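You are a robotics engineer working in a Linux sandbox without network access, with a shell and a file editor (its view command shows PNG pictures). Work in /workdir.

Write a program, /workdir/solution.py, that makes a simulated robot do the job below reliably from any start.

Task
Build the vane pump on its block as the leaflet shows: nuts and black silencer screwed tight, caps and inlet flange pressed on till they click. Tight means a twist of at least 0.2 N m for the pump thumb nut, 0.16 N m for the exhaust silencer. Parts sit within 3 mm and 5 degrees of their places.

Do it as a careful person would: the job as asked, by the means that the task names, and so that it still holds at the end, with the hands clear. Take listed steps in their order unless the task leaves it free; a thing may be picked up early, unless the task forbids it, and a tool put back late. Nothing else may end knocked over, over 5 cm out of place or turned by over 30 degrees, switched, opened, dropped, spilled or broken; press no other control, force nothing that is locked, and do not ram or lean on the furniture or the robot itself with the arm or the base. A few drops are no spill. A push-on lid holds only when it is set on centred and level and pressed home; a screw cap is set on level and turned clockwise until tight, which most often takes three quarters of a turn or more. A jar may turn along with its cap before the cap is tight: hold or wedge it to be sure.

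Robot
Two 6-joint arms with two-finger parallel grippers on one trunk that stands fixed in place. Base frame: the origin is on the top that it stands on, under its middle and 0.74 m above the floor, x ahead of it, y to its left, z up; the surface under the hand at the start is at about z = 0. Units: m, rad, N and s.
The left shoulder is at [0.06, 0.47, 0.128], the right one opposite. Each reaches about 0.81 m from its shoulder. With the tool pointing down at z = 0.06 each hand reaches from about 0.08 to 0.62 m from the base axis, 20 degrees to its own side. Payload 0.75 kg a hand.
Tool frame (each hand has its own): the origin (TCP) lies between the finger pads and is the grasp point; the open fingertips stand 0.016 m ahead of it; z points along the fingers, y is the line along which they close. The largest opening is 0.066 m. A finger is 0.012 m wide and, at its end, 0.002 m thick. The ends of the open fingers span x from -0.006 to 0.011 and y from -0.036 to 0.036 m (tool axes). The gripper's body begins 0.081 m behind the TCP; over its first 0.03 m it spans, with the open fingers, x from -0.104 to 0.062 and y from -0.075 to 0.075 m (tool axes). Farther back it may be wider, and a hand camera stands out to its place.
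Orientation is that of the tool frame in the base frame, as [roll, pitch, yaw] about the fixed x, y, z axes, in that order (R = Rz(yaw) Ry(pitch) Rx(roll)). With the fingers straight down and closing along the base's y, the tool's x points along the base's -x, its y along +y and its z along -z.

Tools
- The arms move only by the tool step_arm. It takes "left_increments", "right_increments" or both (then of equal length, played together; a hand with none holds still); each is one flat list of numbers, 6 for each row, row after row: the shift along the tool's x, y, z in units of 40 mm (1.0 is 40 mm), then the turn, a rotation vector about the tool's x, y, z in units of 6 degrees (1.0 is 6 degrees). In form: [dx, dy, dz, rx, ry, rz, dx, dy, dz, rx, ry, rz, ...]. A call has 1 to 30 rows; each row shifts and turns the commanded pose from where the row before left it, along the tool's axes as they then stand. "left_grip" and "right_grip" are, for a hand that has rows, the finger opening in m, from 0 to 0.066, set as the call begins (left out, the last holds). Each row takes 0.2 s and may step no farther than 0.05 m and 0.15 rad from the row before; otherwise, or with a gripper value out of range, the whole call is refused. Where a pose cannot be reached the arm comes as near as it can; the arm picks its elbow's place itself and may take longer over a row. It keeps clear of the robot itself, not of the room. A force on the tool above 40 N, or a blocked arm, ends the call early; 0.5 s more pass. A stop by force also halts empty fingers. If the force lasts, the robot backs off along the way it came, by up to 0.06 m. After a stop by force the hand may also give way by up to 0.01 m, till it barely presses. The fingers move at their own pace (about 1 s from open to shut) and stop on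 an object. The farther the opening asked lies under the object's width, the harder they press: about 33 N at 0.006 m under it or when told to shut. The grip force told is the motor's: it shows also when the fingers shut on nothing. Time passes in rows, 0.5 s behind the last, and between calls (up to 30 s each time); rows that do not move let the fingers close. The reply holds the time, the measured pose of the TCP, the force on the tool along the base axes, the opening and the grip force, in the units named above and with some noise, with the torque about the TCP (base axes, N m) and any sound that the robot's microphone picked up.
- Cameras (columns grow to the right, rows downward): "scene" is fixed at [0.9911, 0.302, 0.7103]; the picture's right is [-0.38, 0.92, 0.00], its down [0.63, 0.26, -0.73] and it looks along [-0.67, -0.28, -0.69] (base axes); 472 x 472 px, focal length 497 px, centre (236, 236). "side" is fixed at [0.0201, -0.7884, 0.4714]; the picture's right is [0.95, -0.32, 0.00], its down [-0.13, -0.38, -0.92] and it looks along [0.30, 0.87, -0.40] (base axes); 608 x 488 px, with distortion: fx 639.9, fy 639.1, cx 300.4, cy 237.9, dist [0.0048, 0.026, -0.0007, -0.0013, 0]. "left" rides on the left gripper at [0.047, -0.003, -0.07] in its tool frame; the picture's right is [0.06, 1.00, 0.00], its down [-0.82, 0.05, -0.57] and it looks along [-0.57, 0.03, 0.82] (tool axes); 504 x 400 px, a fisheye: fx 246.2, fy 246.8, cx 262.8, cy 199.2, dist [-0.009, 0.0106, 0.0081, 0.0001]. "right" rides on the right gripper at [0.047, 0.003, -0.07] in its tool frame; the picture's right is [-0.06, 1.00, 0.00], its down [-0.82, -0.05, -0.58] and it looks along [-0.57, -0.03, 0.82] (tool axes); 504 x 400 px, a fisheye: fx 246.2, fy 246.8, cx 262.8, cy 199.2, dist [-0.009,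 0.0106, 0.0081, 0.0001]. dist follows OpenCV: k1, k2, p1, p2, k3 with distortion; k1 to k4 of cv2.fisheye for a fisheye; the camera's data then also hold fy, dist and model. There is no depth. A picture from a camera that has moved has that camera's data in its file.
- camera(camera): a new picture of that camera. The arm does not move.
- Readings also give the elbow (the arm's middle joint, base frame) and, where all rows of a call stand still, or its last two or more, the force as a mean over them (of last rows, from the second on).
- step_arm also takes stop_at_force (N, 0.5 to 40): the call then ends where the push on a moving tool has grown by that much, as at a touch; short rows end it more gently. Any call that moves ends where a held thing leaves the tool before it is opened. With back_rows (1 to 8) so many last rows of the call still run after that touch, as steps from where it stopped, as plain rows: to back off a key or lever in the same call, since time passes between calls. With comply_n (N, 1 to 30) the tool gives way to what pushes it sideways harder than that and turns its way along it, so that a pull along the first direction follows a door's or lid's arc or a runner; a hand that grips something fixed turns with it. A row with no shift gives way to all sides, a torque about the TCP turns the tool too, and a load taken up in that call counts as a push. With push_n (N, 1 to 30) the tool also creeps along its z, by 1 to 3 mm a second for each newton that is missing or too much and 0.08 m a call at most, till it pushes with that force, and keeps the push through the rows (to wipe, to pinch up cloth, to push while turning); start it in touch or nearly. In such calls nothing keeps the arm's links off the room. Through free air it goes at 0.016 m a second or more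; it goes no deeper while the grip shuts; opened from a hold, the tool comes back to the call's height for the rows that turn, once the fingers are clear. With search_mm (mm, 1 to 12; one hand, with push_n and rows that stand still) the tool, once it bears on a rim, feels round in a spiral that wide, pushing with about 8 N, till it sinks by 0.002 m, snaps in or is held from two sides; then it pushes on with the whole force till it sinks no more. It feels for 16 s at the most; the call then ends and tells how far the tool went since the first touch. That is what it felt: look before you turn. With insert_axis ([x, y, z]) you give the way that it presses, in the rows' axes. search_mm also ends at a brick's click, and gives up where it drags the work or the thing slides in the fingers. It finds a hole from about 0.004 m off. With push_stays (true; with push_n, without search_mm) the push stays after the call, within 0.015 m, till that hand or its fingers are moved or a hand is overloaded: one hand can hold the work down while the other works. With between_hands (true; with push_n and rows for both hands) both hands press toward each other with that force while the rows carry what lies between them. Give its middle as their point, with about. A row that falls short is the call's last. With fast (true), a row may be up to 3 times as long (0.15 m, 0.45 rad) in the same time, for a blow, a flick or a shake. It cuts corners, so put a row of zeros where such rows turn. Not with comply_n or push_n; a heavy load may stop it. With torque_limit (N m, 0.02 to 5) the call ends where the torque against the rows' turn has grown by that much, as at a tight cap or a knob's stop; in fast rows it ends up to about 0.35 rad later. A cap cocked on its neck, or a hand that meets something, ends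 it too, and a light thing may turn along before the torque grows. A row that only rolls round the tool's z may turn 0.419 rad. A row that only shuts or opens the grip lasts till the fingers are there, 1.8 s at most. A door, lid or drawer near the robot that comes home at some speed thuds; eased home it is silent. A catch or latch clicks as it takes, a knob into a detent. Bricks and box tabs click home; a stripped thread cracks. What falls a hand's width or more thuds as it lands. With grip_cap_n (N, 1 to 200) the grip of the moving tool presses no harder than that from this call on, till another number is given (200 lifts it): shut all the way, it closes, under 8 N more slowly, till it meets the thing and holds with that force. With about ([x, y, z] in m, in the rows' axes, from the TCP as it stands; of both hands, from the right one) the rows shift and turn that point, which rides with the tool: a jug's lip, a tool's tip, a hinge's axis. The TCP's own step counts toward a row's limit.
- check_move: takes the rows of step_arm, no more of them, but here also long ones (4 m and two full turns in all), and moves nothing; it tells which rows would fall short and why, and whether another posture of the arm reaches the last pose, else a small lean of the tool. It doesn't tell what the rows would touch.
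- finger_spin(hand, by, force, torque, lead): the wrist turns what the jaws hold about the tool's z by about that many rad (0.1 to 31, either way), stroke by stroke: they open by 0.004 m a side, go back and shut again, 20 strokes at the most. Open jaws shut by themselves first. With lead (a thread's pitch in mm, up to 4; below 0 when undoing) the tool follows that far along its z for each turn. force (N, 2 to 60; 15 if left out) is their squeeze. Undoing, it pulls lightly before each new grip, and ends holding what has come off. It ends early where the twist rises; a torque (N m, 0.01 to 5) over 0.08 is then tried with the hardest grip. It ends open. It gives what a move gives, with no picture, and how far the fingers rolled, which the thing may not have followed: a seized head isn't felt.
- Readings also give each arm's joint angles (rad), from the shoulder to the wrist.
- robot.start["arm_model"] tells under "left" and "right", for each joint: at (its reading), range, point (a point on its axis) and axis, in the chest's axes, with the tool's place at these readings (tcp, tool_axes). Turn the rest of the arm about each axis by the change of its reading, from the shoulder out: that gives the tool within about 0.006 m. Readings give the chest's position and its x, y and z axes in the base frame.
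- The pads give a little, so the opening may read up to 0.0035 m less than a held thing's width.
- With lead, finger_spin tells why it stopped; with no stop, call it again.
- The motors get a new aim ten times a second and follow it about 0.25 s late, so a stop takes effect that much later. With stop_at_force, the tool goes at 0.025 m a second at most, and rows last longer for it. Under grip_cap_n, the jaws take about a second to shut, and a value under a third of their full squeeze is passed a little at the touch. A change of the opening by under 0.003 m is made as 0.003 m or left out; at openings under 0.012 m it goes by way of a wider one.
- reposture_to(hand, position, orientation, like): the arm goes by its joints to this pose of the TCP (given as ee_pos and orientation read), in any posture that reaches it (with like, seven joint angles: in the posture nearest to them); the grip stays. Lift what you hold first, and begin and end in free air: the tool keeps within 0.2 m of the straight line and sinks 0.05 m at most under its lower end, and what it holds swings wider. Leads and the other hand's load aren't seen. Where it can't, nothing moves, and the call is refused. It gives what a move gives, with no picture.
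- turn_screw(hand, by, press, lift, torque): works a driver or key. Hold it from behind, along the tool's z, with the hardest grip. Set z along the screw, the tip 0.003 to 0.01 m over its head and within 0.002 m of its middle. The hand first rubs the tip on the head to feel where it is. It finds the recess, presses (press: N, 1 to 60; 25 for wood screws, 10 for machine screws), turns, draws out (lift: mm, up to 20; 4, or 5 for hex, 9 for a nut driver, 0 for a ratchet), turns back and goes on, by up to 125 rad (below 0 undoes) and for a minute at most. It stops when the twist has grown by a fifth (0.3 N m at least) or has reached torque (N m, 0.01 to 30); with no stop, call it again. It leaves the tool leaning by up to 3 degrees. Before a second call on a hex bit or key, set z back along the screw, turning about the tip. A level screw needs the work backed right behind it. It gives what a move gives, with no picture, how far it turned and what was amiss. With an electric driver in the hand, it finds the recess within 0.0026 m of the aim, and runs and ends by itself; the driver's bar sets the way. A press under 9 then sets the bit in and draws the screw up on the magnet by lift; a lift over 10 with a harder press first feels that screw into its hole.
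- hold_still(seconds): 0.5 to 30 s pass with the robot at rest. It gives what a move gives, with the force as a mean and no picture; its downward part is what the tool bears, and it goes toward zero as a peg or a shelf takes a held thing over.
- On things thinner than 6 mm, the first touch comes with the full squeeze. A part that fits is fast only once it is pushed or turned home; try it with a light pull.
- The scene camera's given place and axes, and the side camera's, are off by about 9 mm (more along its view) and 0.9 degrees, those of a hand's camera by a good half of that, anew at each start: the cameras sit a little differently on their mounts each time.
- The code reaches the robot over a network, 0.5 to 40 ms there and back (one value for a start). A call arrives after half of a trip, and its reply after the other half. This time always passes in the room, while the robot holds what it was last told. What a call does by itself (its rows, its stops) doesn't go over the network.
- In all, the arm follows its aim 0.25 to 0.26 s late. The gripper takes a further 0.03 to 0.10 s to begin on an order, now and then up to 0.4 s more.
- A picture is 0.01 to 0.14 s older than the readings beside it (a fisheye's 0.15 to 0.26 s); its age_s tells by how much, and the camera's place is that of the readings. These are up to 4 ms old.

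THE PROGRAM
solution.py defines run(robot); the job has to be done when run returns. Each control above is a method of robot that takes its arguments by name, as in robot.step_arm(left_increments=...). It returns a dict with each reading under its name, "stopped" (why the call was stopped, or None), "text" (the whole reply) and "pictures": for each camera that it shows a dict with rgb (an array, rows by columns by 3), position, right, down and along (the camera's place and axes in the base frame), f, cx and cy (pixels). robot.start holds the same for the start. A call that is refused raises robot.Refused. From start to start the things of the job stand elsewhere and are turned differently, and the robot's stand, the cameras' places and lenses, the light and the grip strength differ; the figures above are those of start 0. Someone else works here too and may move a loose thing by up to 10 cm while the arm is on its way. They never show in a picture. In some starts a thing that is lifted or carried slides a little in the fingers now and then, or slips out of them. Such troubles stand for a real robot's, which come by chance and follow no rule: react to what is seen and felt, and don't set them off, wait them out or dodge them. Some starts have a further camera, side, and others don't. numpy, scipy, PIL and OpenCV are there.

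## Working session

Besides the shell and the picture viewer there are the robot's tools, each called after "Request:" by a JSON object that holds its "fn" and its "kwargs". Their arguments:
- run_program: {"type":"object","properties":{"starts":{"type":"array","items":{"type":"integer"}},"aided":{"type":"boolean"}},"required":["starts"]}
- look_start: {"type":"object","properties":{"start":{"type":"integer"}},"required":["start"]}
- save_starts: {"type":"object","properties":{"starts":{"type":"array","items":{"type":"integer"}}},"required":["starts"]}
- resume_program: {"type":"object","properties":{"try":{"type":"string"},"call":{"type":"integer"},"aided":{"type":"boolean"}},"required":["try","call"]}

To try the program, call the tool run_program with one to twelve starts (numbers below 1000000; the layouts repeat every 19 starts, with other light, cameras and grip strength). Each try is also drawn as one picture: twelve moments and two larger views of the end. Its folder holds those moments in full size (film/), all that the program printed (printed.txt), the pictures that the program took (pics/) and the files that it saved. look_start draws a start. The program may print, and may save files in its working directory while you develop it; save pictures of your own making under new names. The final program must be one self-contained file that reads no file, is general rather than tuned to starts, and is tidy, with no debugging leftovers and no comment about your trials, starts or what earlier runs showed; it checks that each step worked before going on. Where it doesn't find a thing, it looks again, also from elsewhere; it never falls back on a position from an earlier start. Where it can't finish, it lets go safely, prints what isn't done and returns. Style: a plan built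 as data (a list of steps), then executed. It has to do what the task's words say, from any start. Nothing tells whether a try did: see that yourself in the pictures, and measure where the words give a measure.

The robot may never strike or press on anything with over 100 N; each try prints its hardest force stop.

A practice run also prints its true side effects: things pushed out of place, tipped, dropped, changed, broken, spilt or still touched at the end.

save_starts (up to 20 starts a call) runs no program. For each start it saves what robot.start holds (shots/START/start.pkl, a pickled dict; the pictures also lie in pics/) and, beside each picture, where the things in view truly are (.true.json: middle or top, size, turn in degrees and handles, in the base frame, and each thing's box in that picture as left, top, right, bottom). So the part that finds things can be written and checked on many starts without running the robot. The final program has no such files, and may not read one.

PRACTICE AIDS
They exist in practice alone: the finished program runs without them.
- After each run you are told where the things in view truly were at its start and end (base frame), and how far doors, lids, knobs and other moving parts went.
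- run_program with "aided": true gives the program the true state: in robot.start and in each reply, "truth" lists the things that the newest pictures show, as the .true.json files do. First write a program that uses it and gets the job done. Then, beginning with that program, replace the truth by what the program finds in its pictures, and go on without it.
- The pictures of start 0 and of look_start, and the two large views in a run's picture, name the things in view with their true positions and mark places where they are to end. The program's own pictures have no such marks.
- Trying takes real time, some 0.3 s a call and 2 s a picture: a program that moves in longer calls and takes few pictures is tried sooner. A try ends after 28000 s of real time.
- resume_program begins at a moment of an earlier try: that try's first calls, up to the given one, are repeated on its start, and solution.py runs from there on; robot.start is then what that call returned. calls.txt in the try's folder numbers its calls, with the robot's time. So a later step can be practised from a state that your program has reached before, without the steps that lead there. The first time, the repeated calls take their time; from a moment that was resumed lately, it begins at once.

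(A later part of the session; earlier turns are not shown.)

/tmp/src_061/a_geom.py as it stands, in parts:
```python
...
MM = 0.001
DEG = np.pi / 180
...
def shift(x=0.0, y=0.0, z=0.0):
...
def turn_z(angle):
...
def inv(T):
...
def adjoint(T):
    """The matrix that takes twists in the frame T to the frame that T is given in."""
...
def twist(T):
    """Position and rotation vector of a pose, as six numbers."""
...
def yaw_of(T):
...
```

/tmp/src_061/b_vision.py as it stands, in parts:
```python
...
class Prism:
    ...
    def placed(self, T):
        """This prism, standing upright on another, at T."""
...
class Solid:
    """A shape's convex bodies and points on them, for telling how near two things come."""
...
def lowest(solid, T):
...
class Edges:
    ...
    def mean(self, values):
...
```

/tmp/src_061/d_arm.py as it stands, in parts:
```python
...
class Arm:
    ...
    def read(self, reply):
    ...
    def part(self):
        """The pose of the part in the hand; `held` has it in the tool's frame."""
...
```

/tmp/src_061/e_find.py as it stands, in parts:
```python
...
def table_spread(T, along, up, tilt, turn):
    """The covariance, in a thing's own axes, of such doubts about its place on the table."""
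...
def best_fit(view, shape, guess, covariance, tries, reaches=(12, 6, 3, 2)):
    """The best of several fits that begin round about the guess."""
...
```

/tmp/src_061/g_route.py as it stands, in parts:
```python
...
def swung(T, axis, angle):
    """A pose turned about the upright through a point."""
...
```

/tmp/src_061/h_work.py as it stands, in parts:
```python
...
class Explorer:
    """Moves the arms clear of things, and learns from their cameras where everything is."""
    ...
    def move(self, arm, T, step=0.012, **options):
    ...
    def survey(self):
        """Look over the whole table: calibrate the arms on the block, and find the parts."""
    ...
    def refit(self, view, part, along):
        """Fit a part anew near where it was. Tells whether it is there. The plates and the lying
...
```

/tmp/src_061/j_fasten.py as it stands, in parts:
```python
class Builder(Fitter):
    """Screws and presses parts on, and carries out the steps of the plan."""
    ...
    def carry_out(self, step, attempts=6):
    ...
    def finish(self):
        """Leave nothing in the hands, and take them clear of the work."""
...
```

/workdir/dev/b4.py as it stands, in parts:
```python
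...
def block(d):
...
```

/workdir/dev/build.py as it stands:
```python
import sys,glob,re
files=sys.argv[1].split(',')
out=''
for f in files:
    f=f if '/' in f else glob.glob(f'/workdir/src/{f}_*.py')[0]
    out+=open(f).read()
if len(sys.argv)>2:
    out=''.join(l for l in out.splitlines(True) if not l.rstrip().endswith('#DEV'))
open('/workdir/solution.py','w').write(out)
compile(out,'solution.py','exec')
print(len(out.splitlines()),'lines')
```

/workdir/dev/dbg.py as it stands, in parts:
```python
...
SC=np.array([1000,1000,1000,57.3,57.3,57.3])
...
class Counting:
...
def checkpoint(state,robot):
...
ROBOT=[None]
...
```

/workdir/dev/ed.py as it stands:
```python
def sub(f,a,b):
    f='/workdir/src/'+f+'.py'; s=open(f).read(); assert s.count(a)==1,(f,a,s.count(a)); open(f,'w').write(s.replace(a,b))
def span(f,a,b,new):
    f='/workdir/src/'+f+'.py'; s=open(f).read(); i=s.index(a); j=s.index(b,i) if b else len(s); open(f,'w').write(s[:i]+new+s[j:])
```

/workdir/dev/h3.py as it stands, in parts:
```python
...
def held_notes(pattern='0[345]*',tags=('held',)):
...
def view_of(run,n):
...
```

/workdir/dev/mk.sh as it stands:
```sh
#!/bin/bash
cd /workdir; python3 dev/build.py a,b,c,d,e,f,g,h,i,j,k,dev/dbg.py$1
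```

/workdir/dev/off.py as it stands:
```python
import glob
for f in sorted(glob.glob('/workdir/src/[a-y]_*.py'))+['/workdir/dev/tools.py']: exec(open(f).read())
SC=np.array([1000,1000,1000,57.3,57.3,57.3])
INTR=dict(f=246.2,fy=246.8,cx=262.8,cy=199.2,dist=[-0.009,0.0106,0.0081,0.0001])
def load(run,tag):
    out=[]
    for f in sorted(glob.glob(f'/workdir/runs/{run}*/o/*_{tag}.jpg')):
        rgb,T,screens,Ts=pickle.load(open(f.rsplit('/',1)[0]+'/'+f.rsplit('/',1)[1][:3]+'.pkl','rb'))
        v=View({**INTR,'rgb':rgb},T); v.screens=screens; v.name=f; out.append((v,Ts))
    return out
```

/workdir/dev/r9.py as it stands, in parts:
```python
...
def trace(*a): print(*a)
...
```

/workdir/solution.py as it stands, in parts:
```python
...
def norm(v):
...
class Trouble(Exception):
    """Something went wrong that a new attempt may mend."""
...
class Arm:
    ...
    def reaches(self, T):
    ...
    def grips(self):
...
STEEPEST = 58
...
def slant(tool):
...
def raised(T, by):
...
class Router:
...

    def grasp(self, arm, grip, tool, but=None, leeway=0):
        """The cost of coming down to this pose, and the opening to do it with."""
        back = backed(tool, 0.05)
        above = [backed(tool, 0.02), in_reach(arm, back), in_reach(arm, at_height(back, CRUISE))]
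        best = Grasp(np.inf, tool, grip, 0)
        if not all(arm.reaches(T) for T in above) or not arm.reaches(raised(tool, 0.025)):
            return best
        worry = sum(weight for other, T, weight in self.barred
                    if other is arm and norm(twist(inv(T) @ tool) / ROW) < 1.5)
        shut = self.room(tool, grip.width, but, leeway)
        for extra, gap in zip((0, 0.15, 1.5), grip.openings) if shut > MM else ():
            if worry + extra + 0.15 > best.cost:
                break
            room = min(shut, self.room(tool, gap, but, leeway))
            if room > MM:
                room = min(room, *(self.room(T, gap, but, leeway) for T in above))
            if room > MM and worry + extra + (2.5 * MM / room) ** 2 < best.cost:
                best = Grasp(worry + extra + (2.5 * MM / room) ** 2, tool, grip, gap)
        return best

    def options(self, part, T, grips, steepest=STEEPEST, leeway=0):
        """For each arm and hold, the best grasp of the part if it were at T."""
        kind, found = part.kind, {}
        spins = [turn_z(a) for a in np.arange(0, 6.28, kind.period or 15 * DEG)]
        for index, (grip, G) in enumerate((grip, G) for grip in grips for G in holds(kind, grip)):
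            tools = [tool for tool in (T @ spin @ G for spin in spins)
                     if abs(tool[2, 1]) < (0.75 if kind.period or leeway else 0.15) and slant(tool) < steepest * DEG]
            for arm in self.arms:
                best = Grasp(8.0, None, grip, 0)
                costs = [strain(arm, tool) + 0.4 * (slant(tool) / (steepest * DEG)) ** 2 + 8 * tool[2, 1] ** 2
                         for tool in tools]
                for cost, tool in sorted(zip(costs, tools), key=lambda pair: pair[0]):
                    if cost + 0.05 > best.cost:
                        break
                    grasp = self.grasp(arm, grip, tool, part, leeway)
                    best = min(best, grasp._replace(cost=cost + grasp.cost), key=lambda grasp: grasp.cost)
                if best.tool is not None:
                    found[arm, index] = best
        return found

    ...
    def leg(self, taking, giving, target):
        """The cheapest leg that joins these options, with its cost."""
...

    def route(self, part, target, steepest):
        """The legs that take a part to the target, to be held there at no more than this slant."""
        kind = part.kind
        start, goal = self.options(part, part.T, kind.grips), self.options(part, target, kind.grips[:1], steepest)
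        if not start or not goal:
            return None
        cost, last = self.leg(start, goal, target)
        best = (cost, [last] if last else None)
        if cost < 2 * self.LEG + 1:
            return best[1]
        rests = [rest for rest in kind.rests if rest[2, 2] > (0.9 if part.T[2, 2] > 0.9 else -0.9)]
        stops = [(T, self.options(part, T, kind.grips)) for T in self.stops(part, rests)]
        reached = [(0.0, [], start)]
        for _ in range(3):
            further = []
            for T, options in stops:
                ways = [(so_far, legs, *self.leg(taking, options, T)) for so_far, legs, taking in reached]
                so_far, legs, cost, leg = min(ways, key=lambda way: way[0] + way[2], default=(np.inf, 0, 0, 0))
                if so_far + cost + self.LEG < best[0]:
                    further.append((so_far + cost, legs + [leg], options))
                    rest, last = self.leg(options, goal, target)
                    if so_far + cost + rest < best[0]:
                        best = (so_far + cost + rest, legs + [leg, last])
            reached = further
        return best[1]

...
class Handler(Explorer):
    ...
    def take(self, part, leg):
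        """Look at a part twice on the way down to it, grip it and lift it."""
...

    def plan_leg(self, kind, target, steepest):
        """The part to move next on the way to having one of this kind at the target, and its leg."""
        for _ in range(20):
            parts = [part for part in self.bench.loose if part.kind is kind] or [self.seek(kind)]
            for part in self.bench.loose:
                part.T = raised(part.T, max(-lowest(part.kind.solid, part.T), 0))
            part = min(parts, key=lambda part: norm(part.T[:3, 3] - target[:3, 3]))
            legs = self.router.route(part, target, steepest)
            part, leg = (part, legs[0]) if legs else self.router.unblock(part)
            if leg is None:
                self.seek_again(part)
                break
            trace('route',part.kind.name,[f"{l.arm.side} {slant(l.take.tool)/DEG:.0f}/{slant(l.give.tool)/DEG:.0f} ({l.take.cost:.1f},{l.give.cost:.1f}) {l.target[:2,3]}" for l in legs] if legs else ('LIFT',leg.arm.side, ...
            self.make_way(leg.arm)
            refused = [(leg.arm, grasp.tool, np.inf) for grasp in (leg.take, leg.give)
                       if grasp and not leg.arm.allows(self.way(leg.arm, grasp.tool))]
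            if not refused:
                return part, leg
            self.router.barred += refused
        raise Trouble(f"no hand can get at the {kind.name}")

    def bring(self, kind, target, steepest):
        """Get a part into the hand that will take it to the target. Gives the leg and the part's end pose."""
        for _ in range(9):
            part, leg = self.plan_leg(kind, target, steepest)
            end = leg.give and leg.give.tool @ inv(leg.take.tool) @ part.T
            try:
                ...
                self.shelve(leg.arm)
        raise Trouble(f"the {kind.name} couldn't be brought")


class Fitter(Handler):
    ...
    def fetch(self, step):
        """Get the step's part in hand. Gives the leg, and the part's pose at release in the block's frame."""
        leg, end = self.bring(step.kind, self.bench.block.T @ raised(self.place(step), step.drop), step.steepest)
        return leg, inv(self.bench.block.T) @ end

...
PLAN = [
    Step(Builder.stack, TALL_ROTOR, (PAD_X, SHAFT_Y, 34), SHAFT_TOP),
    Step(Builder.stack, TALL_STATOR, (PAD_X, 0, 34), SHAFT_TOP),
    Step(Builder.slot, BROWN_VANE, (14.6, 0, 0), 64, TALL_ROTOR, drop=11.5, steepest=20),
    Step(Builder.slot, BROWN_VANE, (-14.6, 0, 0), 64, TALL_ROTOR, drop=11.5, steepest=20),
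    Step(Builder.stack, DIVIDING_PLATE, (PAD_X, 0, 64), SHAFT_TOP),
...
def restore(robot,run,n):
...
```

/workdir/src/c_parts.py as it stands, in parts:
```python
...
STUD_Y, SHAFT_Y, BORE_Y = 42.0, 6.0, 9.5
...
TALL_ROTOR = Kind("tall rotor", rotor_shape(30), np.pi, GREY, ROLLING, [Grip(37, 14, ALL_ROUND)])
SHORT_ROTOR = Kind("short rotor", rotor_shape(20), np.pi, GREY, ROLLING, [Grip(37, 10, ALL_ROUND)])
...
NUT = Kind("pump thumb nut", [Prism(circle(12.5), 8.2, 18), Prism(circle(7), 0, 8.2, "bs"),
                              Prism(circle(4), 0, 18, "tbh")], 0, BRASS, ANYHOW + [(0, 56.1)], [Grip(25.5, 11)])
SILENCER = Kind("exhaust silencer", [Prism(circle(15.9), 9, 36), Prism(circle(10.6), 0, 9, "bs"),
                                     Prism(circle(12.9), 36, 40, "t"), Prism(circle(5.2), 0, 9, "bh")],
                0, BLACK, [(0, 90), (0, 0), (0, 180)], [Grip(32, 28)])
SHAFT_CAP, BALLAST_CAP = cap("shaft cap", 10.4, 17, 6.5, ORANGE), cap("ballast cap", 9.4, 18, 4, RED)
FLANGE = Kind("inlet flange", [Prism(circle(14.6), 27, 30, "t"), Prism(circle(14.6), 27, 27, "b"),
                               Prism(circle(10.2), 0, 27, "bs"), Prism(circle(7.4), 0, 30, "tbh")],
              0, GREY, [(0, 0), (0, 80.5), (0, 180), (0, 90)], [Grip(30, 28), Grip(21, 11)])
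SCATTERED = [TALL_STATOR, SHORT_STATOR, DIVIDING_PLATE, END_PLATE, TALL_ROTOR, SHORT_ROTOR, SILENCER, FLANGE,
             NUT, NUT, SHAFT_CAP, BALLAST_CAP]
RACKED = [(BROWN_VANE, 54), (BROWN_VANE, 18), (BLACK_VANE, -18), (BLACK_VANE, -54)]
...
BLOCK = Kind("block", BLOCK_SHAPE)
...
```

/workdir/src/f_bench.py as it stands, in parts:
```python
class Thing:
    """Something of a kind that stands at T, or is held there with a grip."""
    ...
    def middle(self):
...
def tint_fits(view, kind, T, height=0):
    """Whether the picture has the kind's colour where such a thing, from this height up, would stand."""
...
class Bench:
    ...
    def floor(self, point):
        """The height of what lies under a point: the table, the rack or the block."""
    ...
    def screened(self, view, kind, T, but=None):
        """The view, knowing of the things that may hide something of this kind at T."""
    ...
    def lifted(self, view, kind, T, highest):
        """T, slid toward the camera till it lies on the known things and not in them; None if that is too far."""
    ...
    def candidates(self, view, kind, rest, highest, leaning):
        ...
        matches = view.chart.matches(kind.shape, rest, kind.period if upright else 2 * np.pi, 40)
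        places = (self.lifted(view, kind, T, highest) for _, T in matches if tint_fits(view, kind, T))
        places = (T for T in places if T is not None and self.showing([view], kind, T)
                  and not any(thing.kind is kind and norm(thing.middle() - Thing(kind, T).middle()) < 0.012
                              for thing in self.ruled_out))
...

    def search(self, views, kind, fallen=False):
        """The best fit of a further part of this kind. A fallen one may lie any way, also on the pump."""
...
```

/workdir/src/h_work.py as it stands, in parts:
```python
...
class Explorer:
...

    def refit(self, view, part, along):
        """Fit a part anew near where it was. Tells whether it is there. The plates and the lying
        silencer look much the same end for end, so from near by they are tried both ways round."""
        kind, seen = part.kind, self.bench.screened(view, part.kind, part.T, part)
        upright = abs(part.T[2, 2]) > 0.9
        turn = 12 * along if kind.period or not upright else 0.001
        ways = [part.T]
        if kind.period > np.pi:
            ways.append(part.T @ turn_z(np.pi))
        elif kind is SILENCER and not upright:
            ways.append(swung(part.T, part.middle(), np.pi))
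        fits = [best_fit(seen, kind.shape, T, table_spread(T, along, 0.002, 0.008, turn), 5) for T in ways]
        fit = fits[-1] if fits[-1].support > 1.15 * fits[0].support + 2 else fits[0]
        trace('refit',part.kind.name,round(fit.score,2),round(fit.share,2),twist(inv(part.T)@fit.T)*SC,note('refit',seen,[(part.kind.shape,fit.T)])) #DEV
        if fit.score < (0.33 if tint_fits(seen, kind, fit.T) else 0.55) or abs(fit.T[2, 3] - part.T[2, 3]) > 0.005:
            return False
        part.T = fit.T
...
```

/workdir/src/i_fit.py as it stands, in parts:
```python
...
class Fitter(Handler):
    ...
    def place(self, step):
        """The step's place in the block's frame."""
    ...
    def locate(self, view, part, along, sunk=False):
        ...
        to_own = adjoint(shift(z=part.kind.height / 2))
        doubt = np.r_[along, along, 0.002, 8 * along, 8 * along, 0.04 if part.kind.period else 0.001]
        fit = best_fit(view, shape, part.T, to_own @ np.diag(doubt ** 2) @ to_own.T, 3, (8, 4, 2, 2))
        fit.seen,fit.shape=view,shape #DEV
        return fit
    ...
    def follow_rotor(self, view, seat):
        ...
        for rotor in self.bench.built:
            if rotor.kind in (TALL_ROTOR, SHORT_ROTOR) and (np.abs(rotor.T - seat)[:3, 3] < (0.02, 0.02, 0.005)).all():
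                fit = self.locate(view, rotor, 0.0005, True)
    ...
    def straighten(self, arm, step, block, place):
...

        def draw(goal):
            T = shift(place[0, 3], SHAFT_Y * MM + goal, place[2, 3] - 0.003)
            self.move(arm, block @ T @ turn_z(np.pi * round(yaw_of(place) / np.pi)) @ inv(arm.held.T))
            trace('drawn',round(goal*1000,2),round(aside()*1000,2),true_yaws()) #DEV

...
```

```bash
cd /workdir; python3 - <<'E'
import glob,cv2,numpy as np,pickle
def two(run,n,box,sc):
    f=glob.glob(f'runs/{run}/o/{n:03d}_*.jpg')[0]; rgb=pickle.load(open(f'runs/{run}/o/{n:03d}.pkl','rb'))[0]
    x,y,w=box
    a=cv2.resize(rgb[y:y+w,x:x+w,::-1],(sc,sc),interpolation=cv2.INTER_CUBIC); b=cv2.resize(cv2.imread(f)[2*y:2*(y+w),2*x:2*(x+w)],(sc,sc),interpolation=cv2.INTER_CUBIC)
    return np.vstack([a,b])
top=np.hstack([two('063_start334',n,(195,50,130),320) for n in (137,143,149,151)])
bot=np.hstack([two('063_start330',n,b,320) for n,b in ((43,(170,70,190)),(44,(170,20,190)),(45,(170,40,190)),(47,(170,70,190)))])
cv2.imwrite('v/a.png',np.vstack([top,bot]))
E
```

```text
(no output)
```

View /workdir/v/a.png

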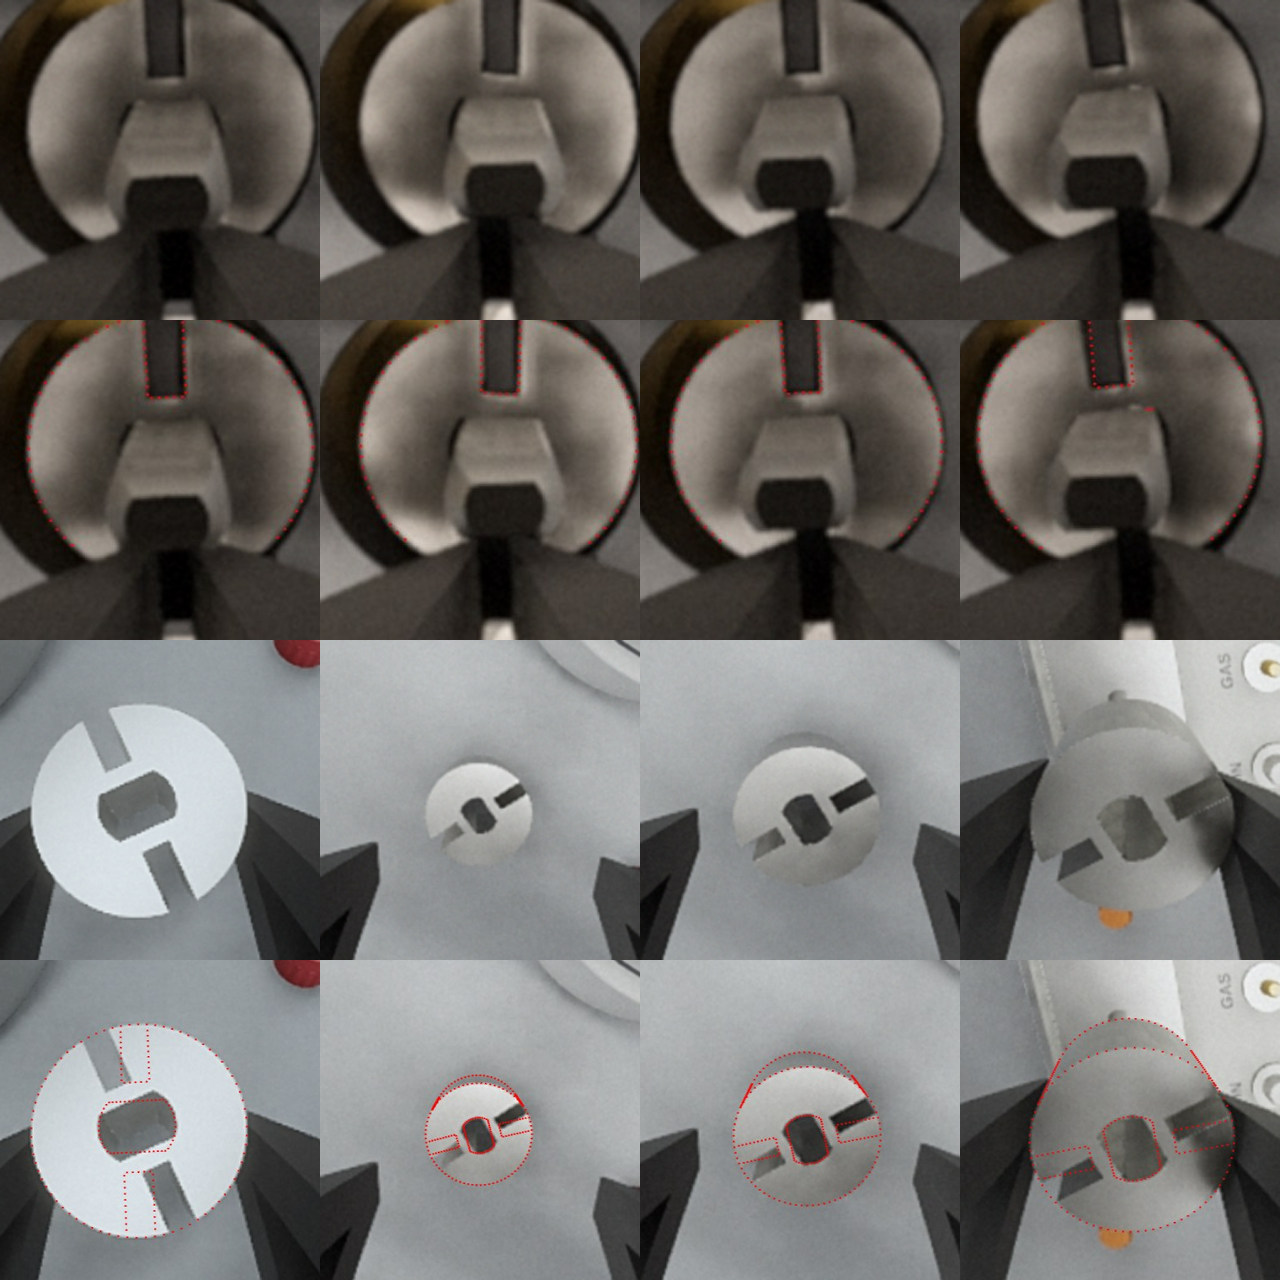

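```bash
cd /workdir; cat > dev/h11.py <<'E'
exec(open('dev/h3.py').read())
from multiprocessing import Pool
items=[]
for f in sorted(glob.glob('runs/063*/trace.txt')):
    L=open(f).read().split('\n'); run=f.rsplit('/',1)[0]
    for i,l in enumerate(L):
        if '=====' in l: step=int(l.split('=====')[1].split()[0])
        m=re.search(r'\] rotor (\S+) (\S+) \[(.*?)\] \[(.*)\] (\d+)$',l)
        if m:
            name='tall ro' if step<5 else 'short r'
            t=re.search(r"\('%s', (\S+),"%name,m.group(4))
            if t: items.append((run,int(m.group(5)),step,float(m.group(3).split()[5]),(float(t.group(1))-90+90)%180-90,float(m.group(2))))
def one(it):
    run,n,step,was,true,share=it; v,T=view_of(run,n); kind=TALL_ROTOR if step<5 else SHORT_ROTOR
    T0=T@turn_z(-was*DEG if abs(was)<90 else -((was+90)%180-90)*DEG); out=[]
    to_own=adjoint(shift(z=kind.height/2))
    for yawsd,starts,tries in ((0.04,(0,),3),(0.04,(-4,0,4),3),(0.1,(-4,0,4),1),(0.2,(-4,0,4),1),(0.1,(0,),6)):
        along=0.0005; doubt=to_own@np.diag(np.r_[along,along,0.002,8*along,8*along,yawsd]**2)@to_own.T
        f=max((best_fit(v,kind.top,T0@turn_z(a*DEG),doubt,tries,(8,4,2,2)) for a in starts),key=lambda f:f.support)
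        out.append(yaw_of(inv(T0)@f.T)/DEG)
    return [true,(was+90)%180-90,*out,share]
with Pool(2) as p: A=np.array(p.map(one,items))
np.set_printoptions(precision=2,suppress=True,linewidth=150)
for sel,name in ((A[:,-1]<0.5,'held'),(A[:,-1]>=0.5,'plumb')):
    a=A[sel]; e=a[:,1:-1]-a[:,:1]
    print(name,len(a),'rms',np.sqrt((e**2).mean(0)),'max',abs(e).max(0),'slope',(a[:,1:-1]*a[:,:1]).sum(0)/(a[:,0]**2).sum())
E
OMP_NUM_THREADS=1 python3 dev/h11.py
```

```text
held 94 rms [0.91 0.71 0.44 0.43 0.42 0.43] max [4.95 3.5  1.53 1.58 1.6  1.65] slope [0.83 0.79 0.94 0.94 0.95 0.93]
plumb 28 rms [0.32 0.38 0.36 0.34 0.31 0.31] max [0.91 1.07 0.84 0.7  0.82 0.69] slope [0.86 0.8  0.91 0.95 0.96 0.94]
```

```bash
cd /workdir; cat > /tmp/e4.py <<'E'
exec(open('dev/ed.py').read())
sub('i_fit','''        doubt = np.r_[along, along, 0.002, 8 * along, 8 * along, 0.04 if part.kind.period else 0.001]
        fit = best_fit(view, shape, part.T, to_own @ np.diag(doubt ** 2) @ to_own.T, 3, (8, 4, 2, 2))
''','''        turn, tries = (0.1, 6) if part.kind in ROTORS else (0.04 if part.kind.period else 0.001, 3)
        doubt = np.r_[along, along, 0.002, 8 * along, 8 * along, turn]
        fit = best_fit(view, shape, part.T, to_own @ np.diag(doubt ** 2) @ to_own.T, tries, (8, 4, 2, 2))
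''')
sub('i_fit','rotor.kind in (TALL_ROTOR, SHORT_ROTOR)','rotor.kind in ROTORS')
sub('c_parts','SCATTERED = [','ROTORS = [TALL_ROTOR, SHORT_ROTOR]\nSCATTERED = [')
sub('c_parts','''END_PLATE, TALL_ROTOR, SHORT_ROTOR, SILENCER, FLANGE,
             NUT, NUT,''','''END_PLATE, *ROTORS, SILENCER, FLANGE, NUT, NUT,
            ''')
span('h_work','    def refit(','        trace(','''    def refit(self, view, part, along):
        """Fit a part anew near where it was. Tells whether it is there. The plates and the lying silencer look
        much the same end for end, and a rotor however it is turned, so from near by these ways are tried too."""
        kind, seen = part.kind, self.bench.screened(view, part.kind, part.T, part)
        upright = abs(part.T[2, 2]) > 0.9
        turn = 12 * along if kind.period or not upright else 0.001
        others = []
        if kind in ROTORS:
            others = [part.T @ turn_z(yaw * DEG) for yaw in range(12, 180, 12)]
        elif kind.period > np.pi:
            others = [part.T @ turn_z(np.pi)]
        elif kind is SILENCER and not upright:
            others = [swung(part.T, part.middle(), np.pi)]
        fits = [best_fit(seen, kind.shape, T, table_spread(T, along, 0.002, 0.008, turn), 5) for T in [part.T, *others]]
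        fit = max(fits, key=lambda fit: 1.15 * fit.support + 2 if fit is fits[0] else fit.support)
''')
sub('i_fit','''        def draw(goal):
            T = shift(place[0, 3], SHAFT_Y * MM + goal, place[2, 3] - 0.003)
            self.move(arm, block @ T @ turn_z(np.pi * round(yaw_of(place) / np.pi)) @ inv(arm.held.T))
''','''        def draw(goal, angle=0):
            T = shift(place[0, 3], SHAFT_Y * MM + goal, place[2, 3] - 0.003)
            self.move(arm, block @ T @ turn_z(angle + np.pi * round(yaw_of(place) / np.pi)) @ inv(arm.held.T))
''')
sub('i_fit','''                    draw(goal)
                    now = turn()''','''                    draw(goal, angle)
                    now = turn()''')
sub('f_bench','''        places = (self.lifted(view, kind, T, highest) for _, T in matches if tint_fits(view, kind, T))
''','''        places = (self.lifted(view, kind, T, highest) for _, T in matches
                  if self.floor(Thing(kind, T).middle()) > lowest(kind.solid, T) - MM and tint_fits(view, kind, T))
''')
E
python3 /tmp/e4.py; grep -n -A2 "^SCATTERED" src/c_parts.py; cat > dev/h12.py <<'E'
exec(open('dev/h3.py').read())
import time
class X: pass
x=X(); x.bench=X(); x.bench.screened=lambda v,*a: v
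def trace(*a): pass
def note(*a): return 0
np.set_printoptions(precision=1,suppress=True)
R=held_notes('0[46]*',('refit',))
for kind in ROTORS:
    for run,n in R[kind.name]:
        v,T=view_of(run,n); p=Thing(kind,T); t=time.time(); ok=Explorer.refit(x,v,p,0.004)
        d=twist(inv(T)@p.T)*SC
        if abs(d[5])>3 or not ok: print(run,n,ok,d,round(T[2,2],1),round(time.time()-t,1))
    print(kind.name,len(R[kind.name]),time.time()-t)
E
OMP_NUM_THREADS=1 timeout 500 python3 dev/h12.py
```

```text
126:SCATTERED = [TALL_STATOR, SHORT_STATOR, DIVIDING_PLATE, END_PLATE, *ROTORS, SILENCER, FLANGE, NUT, NUT,
127-             SHAFT_CAP, BALLAST_CAP]
128-RACKED = [(BROWN_VANE, 54), (BROWN_VANE, 18), (BLACK_VANE, -18), (BLACK_VANE, -54)]
runs/042_start248 2 False [0. 0. 0. 0. 0. 0.] 1.0 1.3
runs/063_start330 41 True [ 0.1 -0.   0.  -0.2 -0.1 23.5] 0.0 1.2
runs/063_start330 44 True [-0.  -0.   0.2 -0.   0.  20.2] 1.0 0.8
runs/063_start330 45 True [ 0.   0.  -0.  -0.  -0.1 18.8] 1.0 0.8
runs/063_start330 114 True [-0.1  0.   0.1  0.   0.  15.9] 1.0 0.8
runs/063_start330 115 True [-0.1 -0.  -0.1  0.   0.1 16.2] 1.0 0.8
runs/063_start330 184 True [-0.  -0.  -0.2  0.1 -0.  16.6] 1.0 1.2
runs/063_start330 185 True [-0.1 -0.  -0.1  0.   0.  16.4] 1.0 0.8
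tall rotor 82 1.1060709953308105
runs/040_start244 72 False [0. 0. 0. 0. 0. 0.] 1.0 0.7
runs/042_start251 74 False [0. 0. 0. 0. 0. 0.] 1.0 0.8
short rotor 77 0.6985483169555664
```

```bash
cd /workdir; cat dev/r9.py | head -40; echo ----; cat dev/r8.py | head -40
```

```text
import sys,time,pickle,glob,json
src=open('/workdir/solution.py').read(); exec(src)
def trace(*a): print(*a)
class R0: start=None; Refused=Exception
F=restore(R0(),'045_start310',315); b=F.bench; R=F.router
b.loose=[p for p in b.loose if p.kind is not SHORT_STATOR]
def view(run,n):
    rgb,T,screens,_=pickle.load(open(f'/workdir/runs/{run}/o/{n:03d}.pkl','rb'))
    j=json.load(open(f'/workdir/runs/{run}/pics/000_left.json')); j['rgb']=rgb
    v=View(j,T); v.screens=screens; return v
for ns in ((84,85,82,83,80,81),):
    vs=[view('045_start310',n) for n in ns]; t=time.time()
    fit=b.search(vs,SHORT_STATOR,True)
    print(ns,round(fit.score,2),fit.score and (Thing(SHORT_STATOR,fit.T).middle()*1000,fit.T[2,:3],yaw_of(fit.T)/DEG),round(time.time()-t))
p=Thing(SHORT_STATOR,fit.T); b.loose.append(p)
f=b.identify([vs[i] for i in (1,2,5)],p); print(f.score,Thing(SHORT_STATOR,f.T).middle()*1000,f.T[2,:3]); p.T=f.T
s=PLAN[6]; print(R.route(p,raised(b.block.T@s.place,s.drop),s.steepest))
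q,l=R.unblock(p); print(q.kind.name,l and (l.arm.side,l.take.cost,l.take.grip.__dict__,l.take.gap,slant(l.take.tool)/DEG))
----
import sys,time,pickle,glob
src=open('/workdir/solution.py').read(); exec(src)
def trace(*a): pass
class R0: start=None; Refused=Exception
def show(l): return f"{l.arm.side[0]}{slant(l.take.tool)/DEG:.0f}/{slant(l.give.tool)/DEG:.0f}({l.take.cost:.1f},{l.give.cost:.1f})"
F=restore(R0(),'045_start312',565); b=F.bench; R=F.router
b.loose=[p for p in b.loose if p.kind is not NUT]+[Thing(NUT,shift(0.117,-0.1))]
s=PLAN[10]; T=raised(b.block.T@s.place,s.drop)
for dz in (0,-1,-2,-3):
    p=Thing(NUT,shift(0.201,-0.107,dz*MM)@NUT.rests[2]); b.loose.append(p); t=time.time()
    legs=R.route(p,T,s.steepest)
    print(dz,'>'.join(map(show,legs)) if legs else ('NONE',R.unblock(p)[1] is not None),round(time.time()-t),flush=True)
    b.loose.remove(p)
```

```bash
cd /workdir; cat > /tmp/e5.py <<'E'
exec(open('dev/ed.py').read())
sub('g_route','''    def grasp(self, arm, grip, tool, but=None, leeway=0):
        """The cost of coming down to this pose, and the opening to do it with."""''','''    def grasp(self, arm, grip, tool, but=None, leeway=0, plumb=0):
        """The cost of coming down to this pose, the last of the way `plumb`, and the opening to do it with."""''')
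sub('g_route','arm.reaches(raised(tool, 0.025))','arm.reaches(raised(tool, max(plumb, 0.025)))')
sub('g_route','steepest=STEEPEST, leeway=0):','steepest=STEEPEST, leeway=0, plumb=0):')
sub('g_route','grasp = self.grasp(arm, grip, tool, part, leeway)','grasp = self.grasp(arm, grip, tool, part, leeway, plumb)')
sub('g_route','''    def route(self, part, target, steepest):
        """The legs that take a part to the target, to be held there at no more than this slant."""
        kind = part.kind
        start, goal = self.options(part, part.T, kind.grips), self.options(part, target, kind.grips[:1], steepest)
''','''    def route(self, part, target, steepest, entry):
        """The legs that take a part to the target, straight down from the entry's height and at a limited slant."""
        kind, start = part.kind, self.options(part, part.T, part.kind.grips)
        goal = self.options(part, target, kind.grips[:1], steepest, plumb=entry + 0.008 - target[2, 3])
''')
sub('i_fit','''    def plan_leg(self, kind, target, steepest):
        """The part to move next on the way to having one of this kind at the target, and its leg."""
''','''    def plan_leg(self, step, target):
        """The part to move next on the way to having the step's part at the target, and its leg."""
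        kind = step.kind
''')
sub('i_fit','self.router.route(part, target, steepest)','self.router.route(part, target, step.steepest, step.entry)')
sub('i_fit','''    def bring(self, kind, target, steepest):
        """Get a part into''','''    def bring(self, step, target):
        """Get the step's part into''')
sub('i_fit','self.plan_leg(kind, target, steepest)','self.plan_leg(step, target)')
sub('i_fit','''raise Trouble(f"the {kind.name} couldn't be brought")''','''raise Trouble(f"the {step.kind.name} couldn't be brought")''')
sub('i_fit','self.bring(step.kind, self.bench.block.T @ raised(self.place(step), step.drop), step.steepest)','self.bring(step, self.bench.block.T @ raised(self.place(step), step.drop))')
E
python3 /tmp/e5.py; dev/mk.sh; cat > dev/r10.py <<'E'
import sys,time,pickle,glob,re
src=open('/workdir/solution.py').read(); exec(src)
from multiprocessing import Pool
def trace(*a): pass
class R0: start=None; Refused=Exception
def show(l): return f"{l.arm.side[0]}{slant(l.take.tool)/DEG:.0f}/{slant(l.give.tool)/DEG:.0f}({l.take.cost:.1f},{l.give.cost:.1f})"
def one(run):
    out=[]
    for m in re.finditer(r'\[(\d+)\] ===== (\d+)',open(f'runs/{run}/trace.txt').read()):
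        n,k=int(m.group(1)),int(m.group(2))
        if k not in (0,1,2,4,5,6,7,9): continue
        F=restore(R0(),run,n); b=F.bench; s=PLAN[k]; T=b.block.T@raised(F.place(s),s.drop)
        ps=[p for p in b.loose if p.kind is s.kind]
        if not ps: continue
        p=min(ps,key=lambda p:norm(p.T[:3,3]-T[:3,3]))
        a,c=('>'.join(map(show,F.router.route(p,T,s.steepest,e) or [])) for e in (0,s.entry))
        if a!=c: out.append(f'{run} {k} {a} => {c}')
    return out
runs=[f.split('/')[1] for f in sorted(glob.glob('runs/0[46][3257]_*/trace.txt')) if not f.startswith(('runs/043','runs/062'))]
print(len(runs))
with Pool(2) as P:
    for o in P.imap(one,runs):
        for l in o: print(l,flush=True)
E
OMP_NUM_THREADS=1 timeout 570 python3 dev/r10.py 2>&1 | tail -40
```

```text
2266 lines
25
047_start256 4 l15/15(0.3,1.4) => l23/23(0.4,1.6)
047_start257 4 l22/23(0.3,1.8) => l22/23(0.4,1.8)
047_start258 4 l15/15(0.4,1.5) => l22/23(0.5,1.6)
047_start259 6 r15/15(0.2,0.8) => r22/23(0.3,0.7)
047_start262 4 l15/15(0.3,1.4) => l23/23(0.4,1.3)
063_start315 2 r8/8(0.1,1.9) => r4/4(0.1,5.3)
063_start315 4 l15/15(0.4,1.5) => l22/23(0.5,1.4)
063_start325 6 r15/15(0.2,0.9) => r23/23(0.3,0.8)
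```

```bash
cd /workdir; sed -i 's/plumb=entry + 0.008 - target/plumb=entry + 0.004 - target/' src/g_route.py; cat > dev/z11.py <<'E'

def run(robot):
    robot=ROBOT[0]=Counting(robot)
    for st in PLAN:
        if st.kind.period>np.pi: BLOCK.shape += [prism.placed(st.place) for prism in st.kind.shape]
    BLOCK.solid=Solid(BLOCK.shape)
    SCATTERED[:]=[FLANGE,BALLAST_CAP]; RACKED[:]=[]
    F=Builder(robot); F.survey()
    F.bench.built+=[Thing(st.kind,F.bench.block.T@st.place) for st in PLAN[10:13]]
    for st in PLAN[13:]:
        checkpoint(F,robot); trace('=====',PLAN.index(st),st)
        F.carry_out(st)
    F.finish()
E
dev/mk.sh ,dev/z11.py
```

```text
2279 lines
```

Request:
{"fn": "resume_program", "kwargs": {"try": "061_start341", "call": 1075, "aided": true}}

```text
start 341: the program ran to its end; ended at 2592 s after 256 calls; force stops 1, the hardest at 40 N; side effects: none; picture: runs/064_start341/film.png
truly, at the start (base frame, m): tall rotor middle [0.372, 0.188, 0.015], turned 94.0 degrees; tall stator middle [0.181, 0.246, 0.015], turned 94.0 degrees; dividing plate middle [-0.002, 0.167, 0.005], turned -121.0 degrees; short rotor middle [0.073, -0.07, 0.01], turned 130.0 degrees; short stator middle [0.112, -0.277, 0.01], turned -69.0 degrees; end plate middle [0.391, -0.326, 0.006], turned 140.0 degrees; brown vane middle [0.14, 0.104, 0.019], turned -90.0 degrees; brown vane middle [0.14, 0.068, 0.019], turned -90.0 degrees; black vane middle [0.14, 0.032, 0.014], turned -90.0 degrees; black vane middle [0.14, -0.004, 0.014], turned -90.0 degrees; pump thumb nut middle [0.41, -0.038, 0.009], turned 2.0 degrees; pump thumb nut middle [0.242, -0.152, 0.009], turned -34.0 degrees; shaft cap middle [0.196, -0.165, 0.009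], turned 83.0 degrees; inlet flange middle [0.263, 0.243, 0.015], turned 100.0 degrees; ballast cap middle [0.121, 0.156, 0.009], turned -145.0 degrees; exhaust silencer middle [0.391, 0.1, 0.016], turned 148.0 degrees
truly, at the end (base frame, m): tall rotor middle [0.29, 0.056, 0.049], turned 90.0 degrees; tall stator middle [0.29, 0.05, 0.049], turned -90.0 degrees; dividing plate middle [0.291, 0.05, 0.069], turned -90.0 degrees; short rotor middle [0.29, 0.056, 0.084], turned 91.0 degrees; short stator middle [0.29, 0.05, 0.084], turned -90.0 degrees; end plate middle [0.29, 0.049, 0.1], turned -90.0 degrees; brown vane middle [0.274, 0.056, 0.049], turned 91.0 degrees; brown vane middle [0.304, 0.056, 0.049], turned -91.0 degrees; black vane middle [0.305, 0.056, 0.084], turned -91.0 degrees; black vane middle [0.276, 0.055, 0.084], turned 91.0 degrees; pump thumb nut middle [0.29, 0.008, 0.115], turned 124.0 degrees; pump thumb nut middle [0.29, 0.092, 0.115], turned 108.0 degrees; shaft cap middle [0.29, 0.056, 0.117], turned 89.0 degrees; inlet flange middle [0.218, 0.101, 0.047], turned 100.0 degrees; ballast cap middle [0.218, 0.05, 0.042], turned 80.0 degrees; exhaust silencer middle [0.218, -0.001, 0.052], turned -4.0 degrees
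```

```bash
cd /workdir; grep -v -E "lower|settle" runs/064_start341/trace.txt | cut -c1-190 | head -70
```

```text
[46] calibrated 15 [263.84  52.81   0.     0.     0.     0.72] [([-1.4 , -0.39,  0.52,  2.44, -0.31,  1.56]), ([ 0.18, -0.17, -0.02,  2.12, -2.81, -0.54])]
[67] calibrated 23 [264.41  52.03   0.     0.     0.     0.72] [([-1.34, -0.27,  0.41,  2.39, -0.44,  1.52]), ([ 0.02, -0.16, -0.27,  2.09, -2.6 , -0.77])]
[67] found []
[67] CHECKPOINT
[67] ===== 13 press the shaft cap
[133] seek shaft cap 28 0.71 [282.81  37.02 113.69] [1, 2]
[141] confirm shaft cap 3 0.64 28 [282.23  37.24 113.75] [ 0. -0.  1.] [3, 4, 5]
[141] route shaft cap ['left 0/0 (0.3,0.1) [0.29 0.06]']
[146] refit shaft cap 0.71 0.79 [ 0.66  0.64  1.96 -0.01  0.02  0.  ] 6
[148] refit shaft cap 0.76 0.96 [-0.31 -0.03  0.9  -0.04 -0.06 -0.  ] 7
[153] held 21.0 21.0 0.72 0.98 [-0.53  0.29  1.29 -0.12  0.15  0.  ] 8
[155] held 21.0 22.3 0.77 0.98 [ 0.03  0.   -0.09  0.01  0.08  0.  ] 9
[155] block 0.82 108 [ 0.07 -0.15 -0.24  0.05 -0.02 -0.07] 10
[157] held 21.0 22.5 0.78 0.98 [ 0.04 -0.   -0.03  0.01  0.08  0.  ] 11
[157] block 0.82 106 [-0.   -0.24 -0.22  0.03  0.03 -0.05] 12
[165] held 21.0 23.0 0.79 0.98 [-0.02 -0.01  0.02 -0.02  0.08  0.  ] 13
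[165] block 0.82 104 [ 0.16 -0.23 -0.02  0.05  0.04 -0.01] 14
[165] INSERTED [-0.24  0.07 -2.19  0.18  0.18 -0.03]
[173] pressed 0.0  [ 3.  -5.5 14.6] [0.4  0.27 0.25]
[174] REPLY step_arm None {'heard': 'snap'}
[174] pressed 0.004 snap [ 5.1 -5.9 17.2] [ 0.4   0.69 -0.66]
[179] block 0.83 122 [ 0.03 -0.06  0.25  0.   -0.04  0.02] 15
[179] inspect shaft cap 0.85 0.98 15 [-0.35  1.01  0.52 -0.05 -0.    0.  ] [12.7 13.8  9.3] True 16
[179] CHECKPOINT
[179] ===== 14 press the ballast cap
[179] route ballast cap ['left 4/4 (0.1,0.3) [0.22 0.05]']
[183] refit ballast cap 0.82 0.99 [ 0.66  0.77  0.69 -0.11 -0.03 -0.  ] 17
[185] refit ballast cap 0.81 0.99 [-0.33  0.08  0.19 -0.17 -0.04 -0.  ] 18
[191] held 18.5 21.0 0.78 1.0 [-1.14  0.58  0.89  0.07  0.04  0.  ] 19
[194] held 18.5 19.8 0.73 1.0 [ 0.05 -0.02 -0.03 -0.02  0.02 -0.  ] 20
[194] block 0.75 86 [ 0.43  0.17 -0.16 -0.08  0.2   0.24] 21
[198] held 18.5 19.1 0.71 1.0 [ 0.01  0.06 -0.02 -0.03  0.08 -0.  ] 22
[198] block 0.71 74 [ 0.34 -0.06 -0.29 -0.02  0.08  0.14] 23
[204] held 18.5 19.7 0.73 0.99 [ 0.15 -0.01 -0.29  0.06  0.02  0.  ] 24
[204] block 0.68 58 [ 0.76  0.11  0.45 -0.16 -0.03  0.13] 25
[204] INSERTED [ 0.18 -0.24 -3.46  0.    0.08  0.02]
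[206] REPLY step_arm None {'heard': 'snap'}
[216] block 0.73 128 [ 0.38 -0.45 -0.05  0.07  0.01 -0.08] 26
[216] inspect ballast cap 0.88 0.99 14 [ 0.06 -0.2   0.73 -0.02  0.04 -0.  ] [12.4 11.7  7.9  3.6] True 27
[216] CHECKPOINT
[216] ===== 15 press the inlet flange
[216] route inlet flange ['left 0/0 (0.0,0.0) [0.22 0.1 ]']
[221] refit inlet flange 0.78 0.99 [ 1.01 -0.31 -0.65 -0.    0.03 -0.  ] 28
[223] refit inlet flange 0.65 0.99 [-0.23 -0.22  0.77 -0.    0.08 -0.  ] 29
[228] held 29.0 17.9 0.66 0.97 [ 0.45  0.41 -0.98 -0.05  0.12  0.  ] 30
[230] held 29.0 16.1 0.59 0.97 [ 0.   -0.14  0.08 -0.01  0.05 -0.  ] 31
[230] block 0.7 116 [ 1.27 -0.03  0.95  0.12 -0.1   0.06] 32
[233] held 29.0 15.5 0.58 0.97 [ 0.08 -0.01 -0.1  -0.04 -0.06 -0.  ] 33
[233] block 0.69 102 [ 0.57 -0.19  1.06 -0.   -0.07  0.02] 34
[241] held 29.0 18.1 0.67 0.98 [ 0.3   0.   -0.09  0.13 -0.12 -0.  ] 35
[241] block 0.69 99 [ 0.44 -0.44  1.02 -0.02 -0.09  0.06] 36
[241] INSERTED [-0.28 -0.02 -3.36 -0.27  0.07 -0.16]
[249] pressed 0.0  [ 3.2 -7.3 15. ] [ 0.17 -0.56  0.81]
[250] REPLY step_arm None {'heard': 'snap'}
[250] pressed 0.004 snap [ 1.  -4.3 18.1] [-0.12 -0.15 -0.08]
[255] block 0.72 152 [ 0.58  0.01  0.54 -0.04  0.03 -0.  ] 37
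[255] inspect inlet flange 0.67 0.98 17 [-0.39 -0.22  0.84  0.05  0.   -0.  ] [11.2 11.2 11.   8.2] True 38
```

```bash
cd /workdir; dev/mk.sh
```

```text
2266 lines
```

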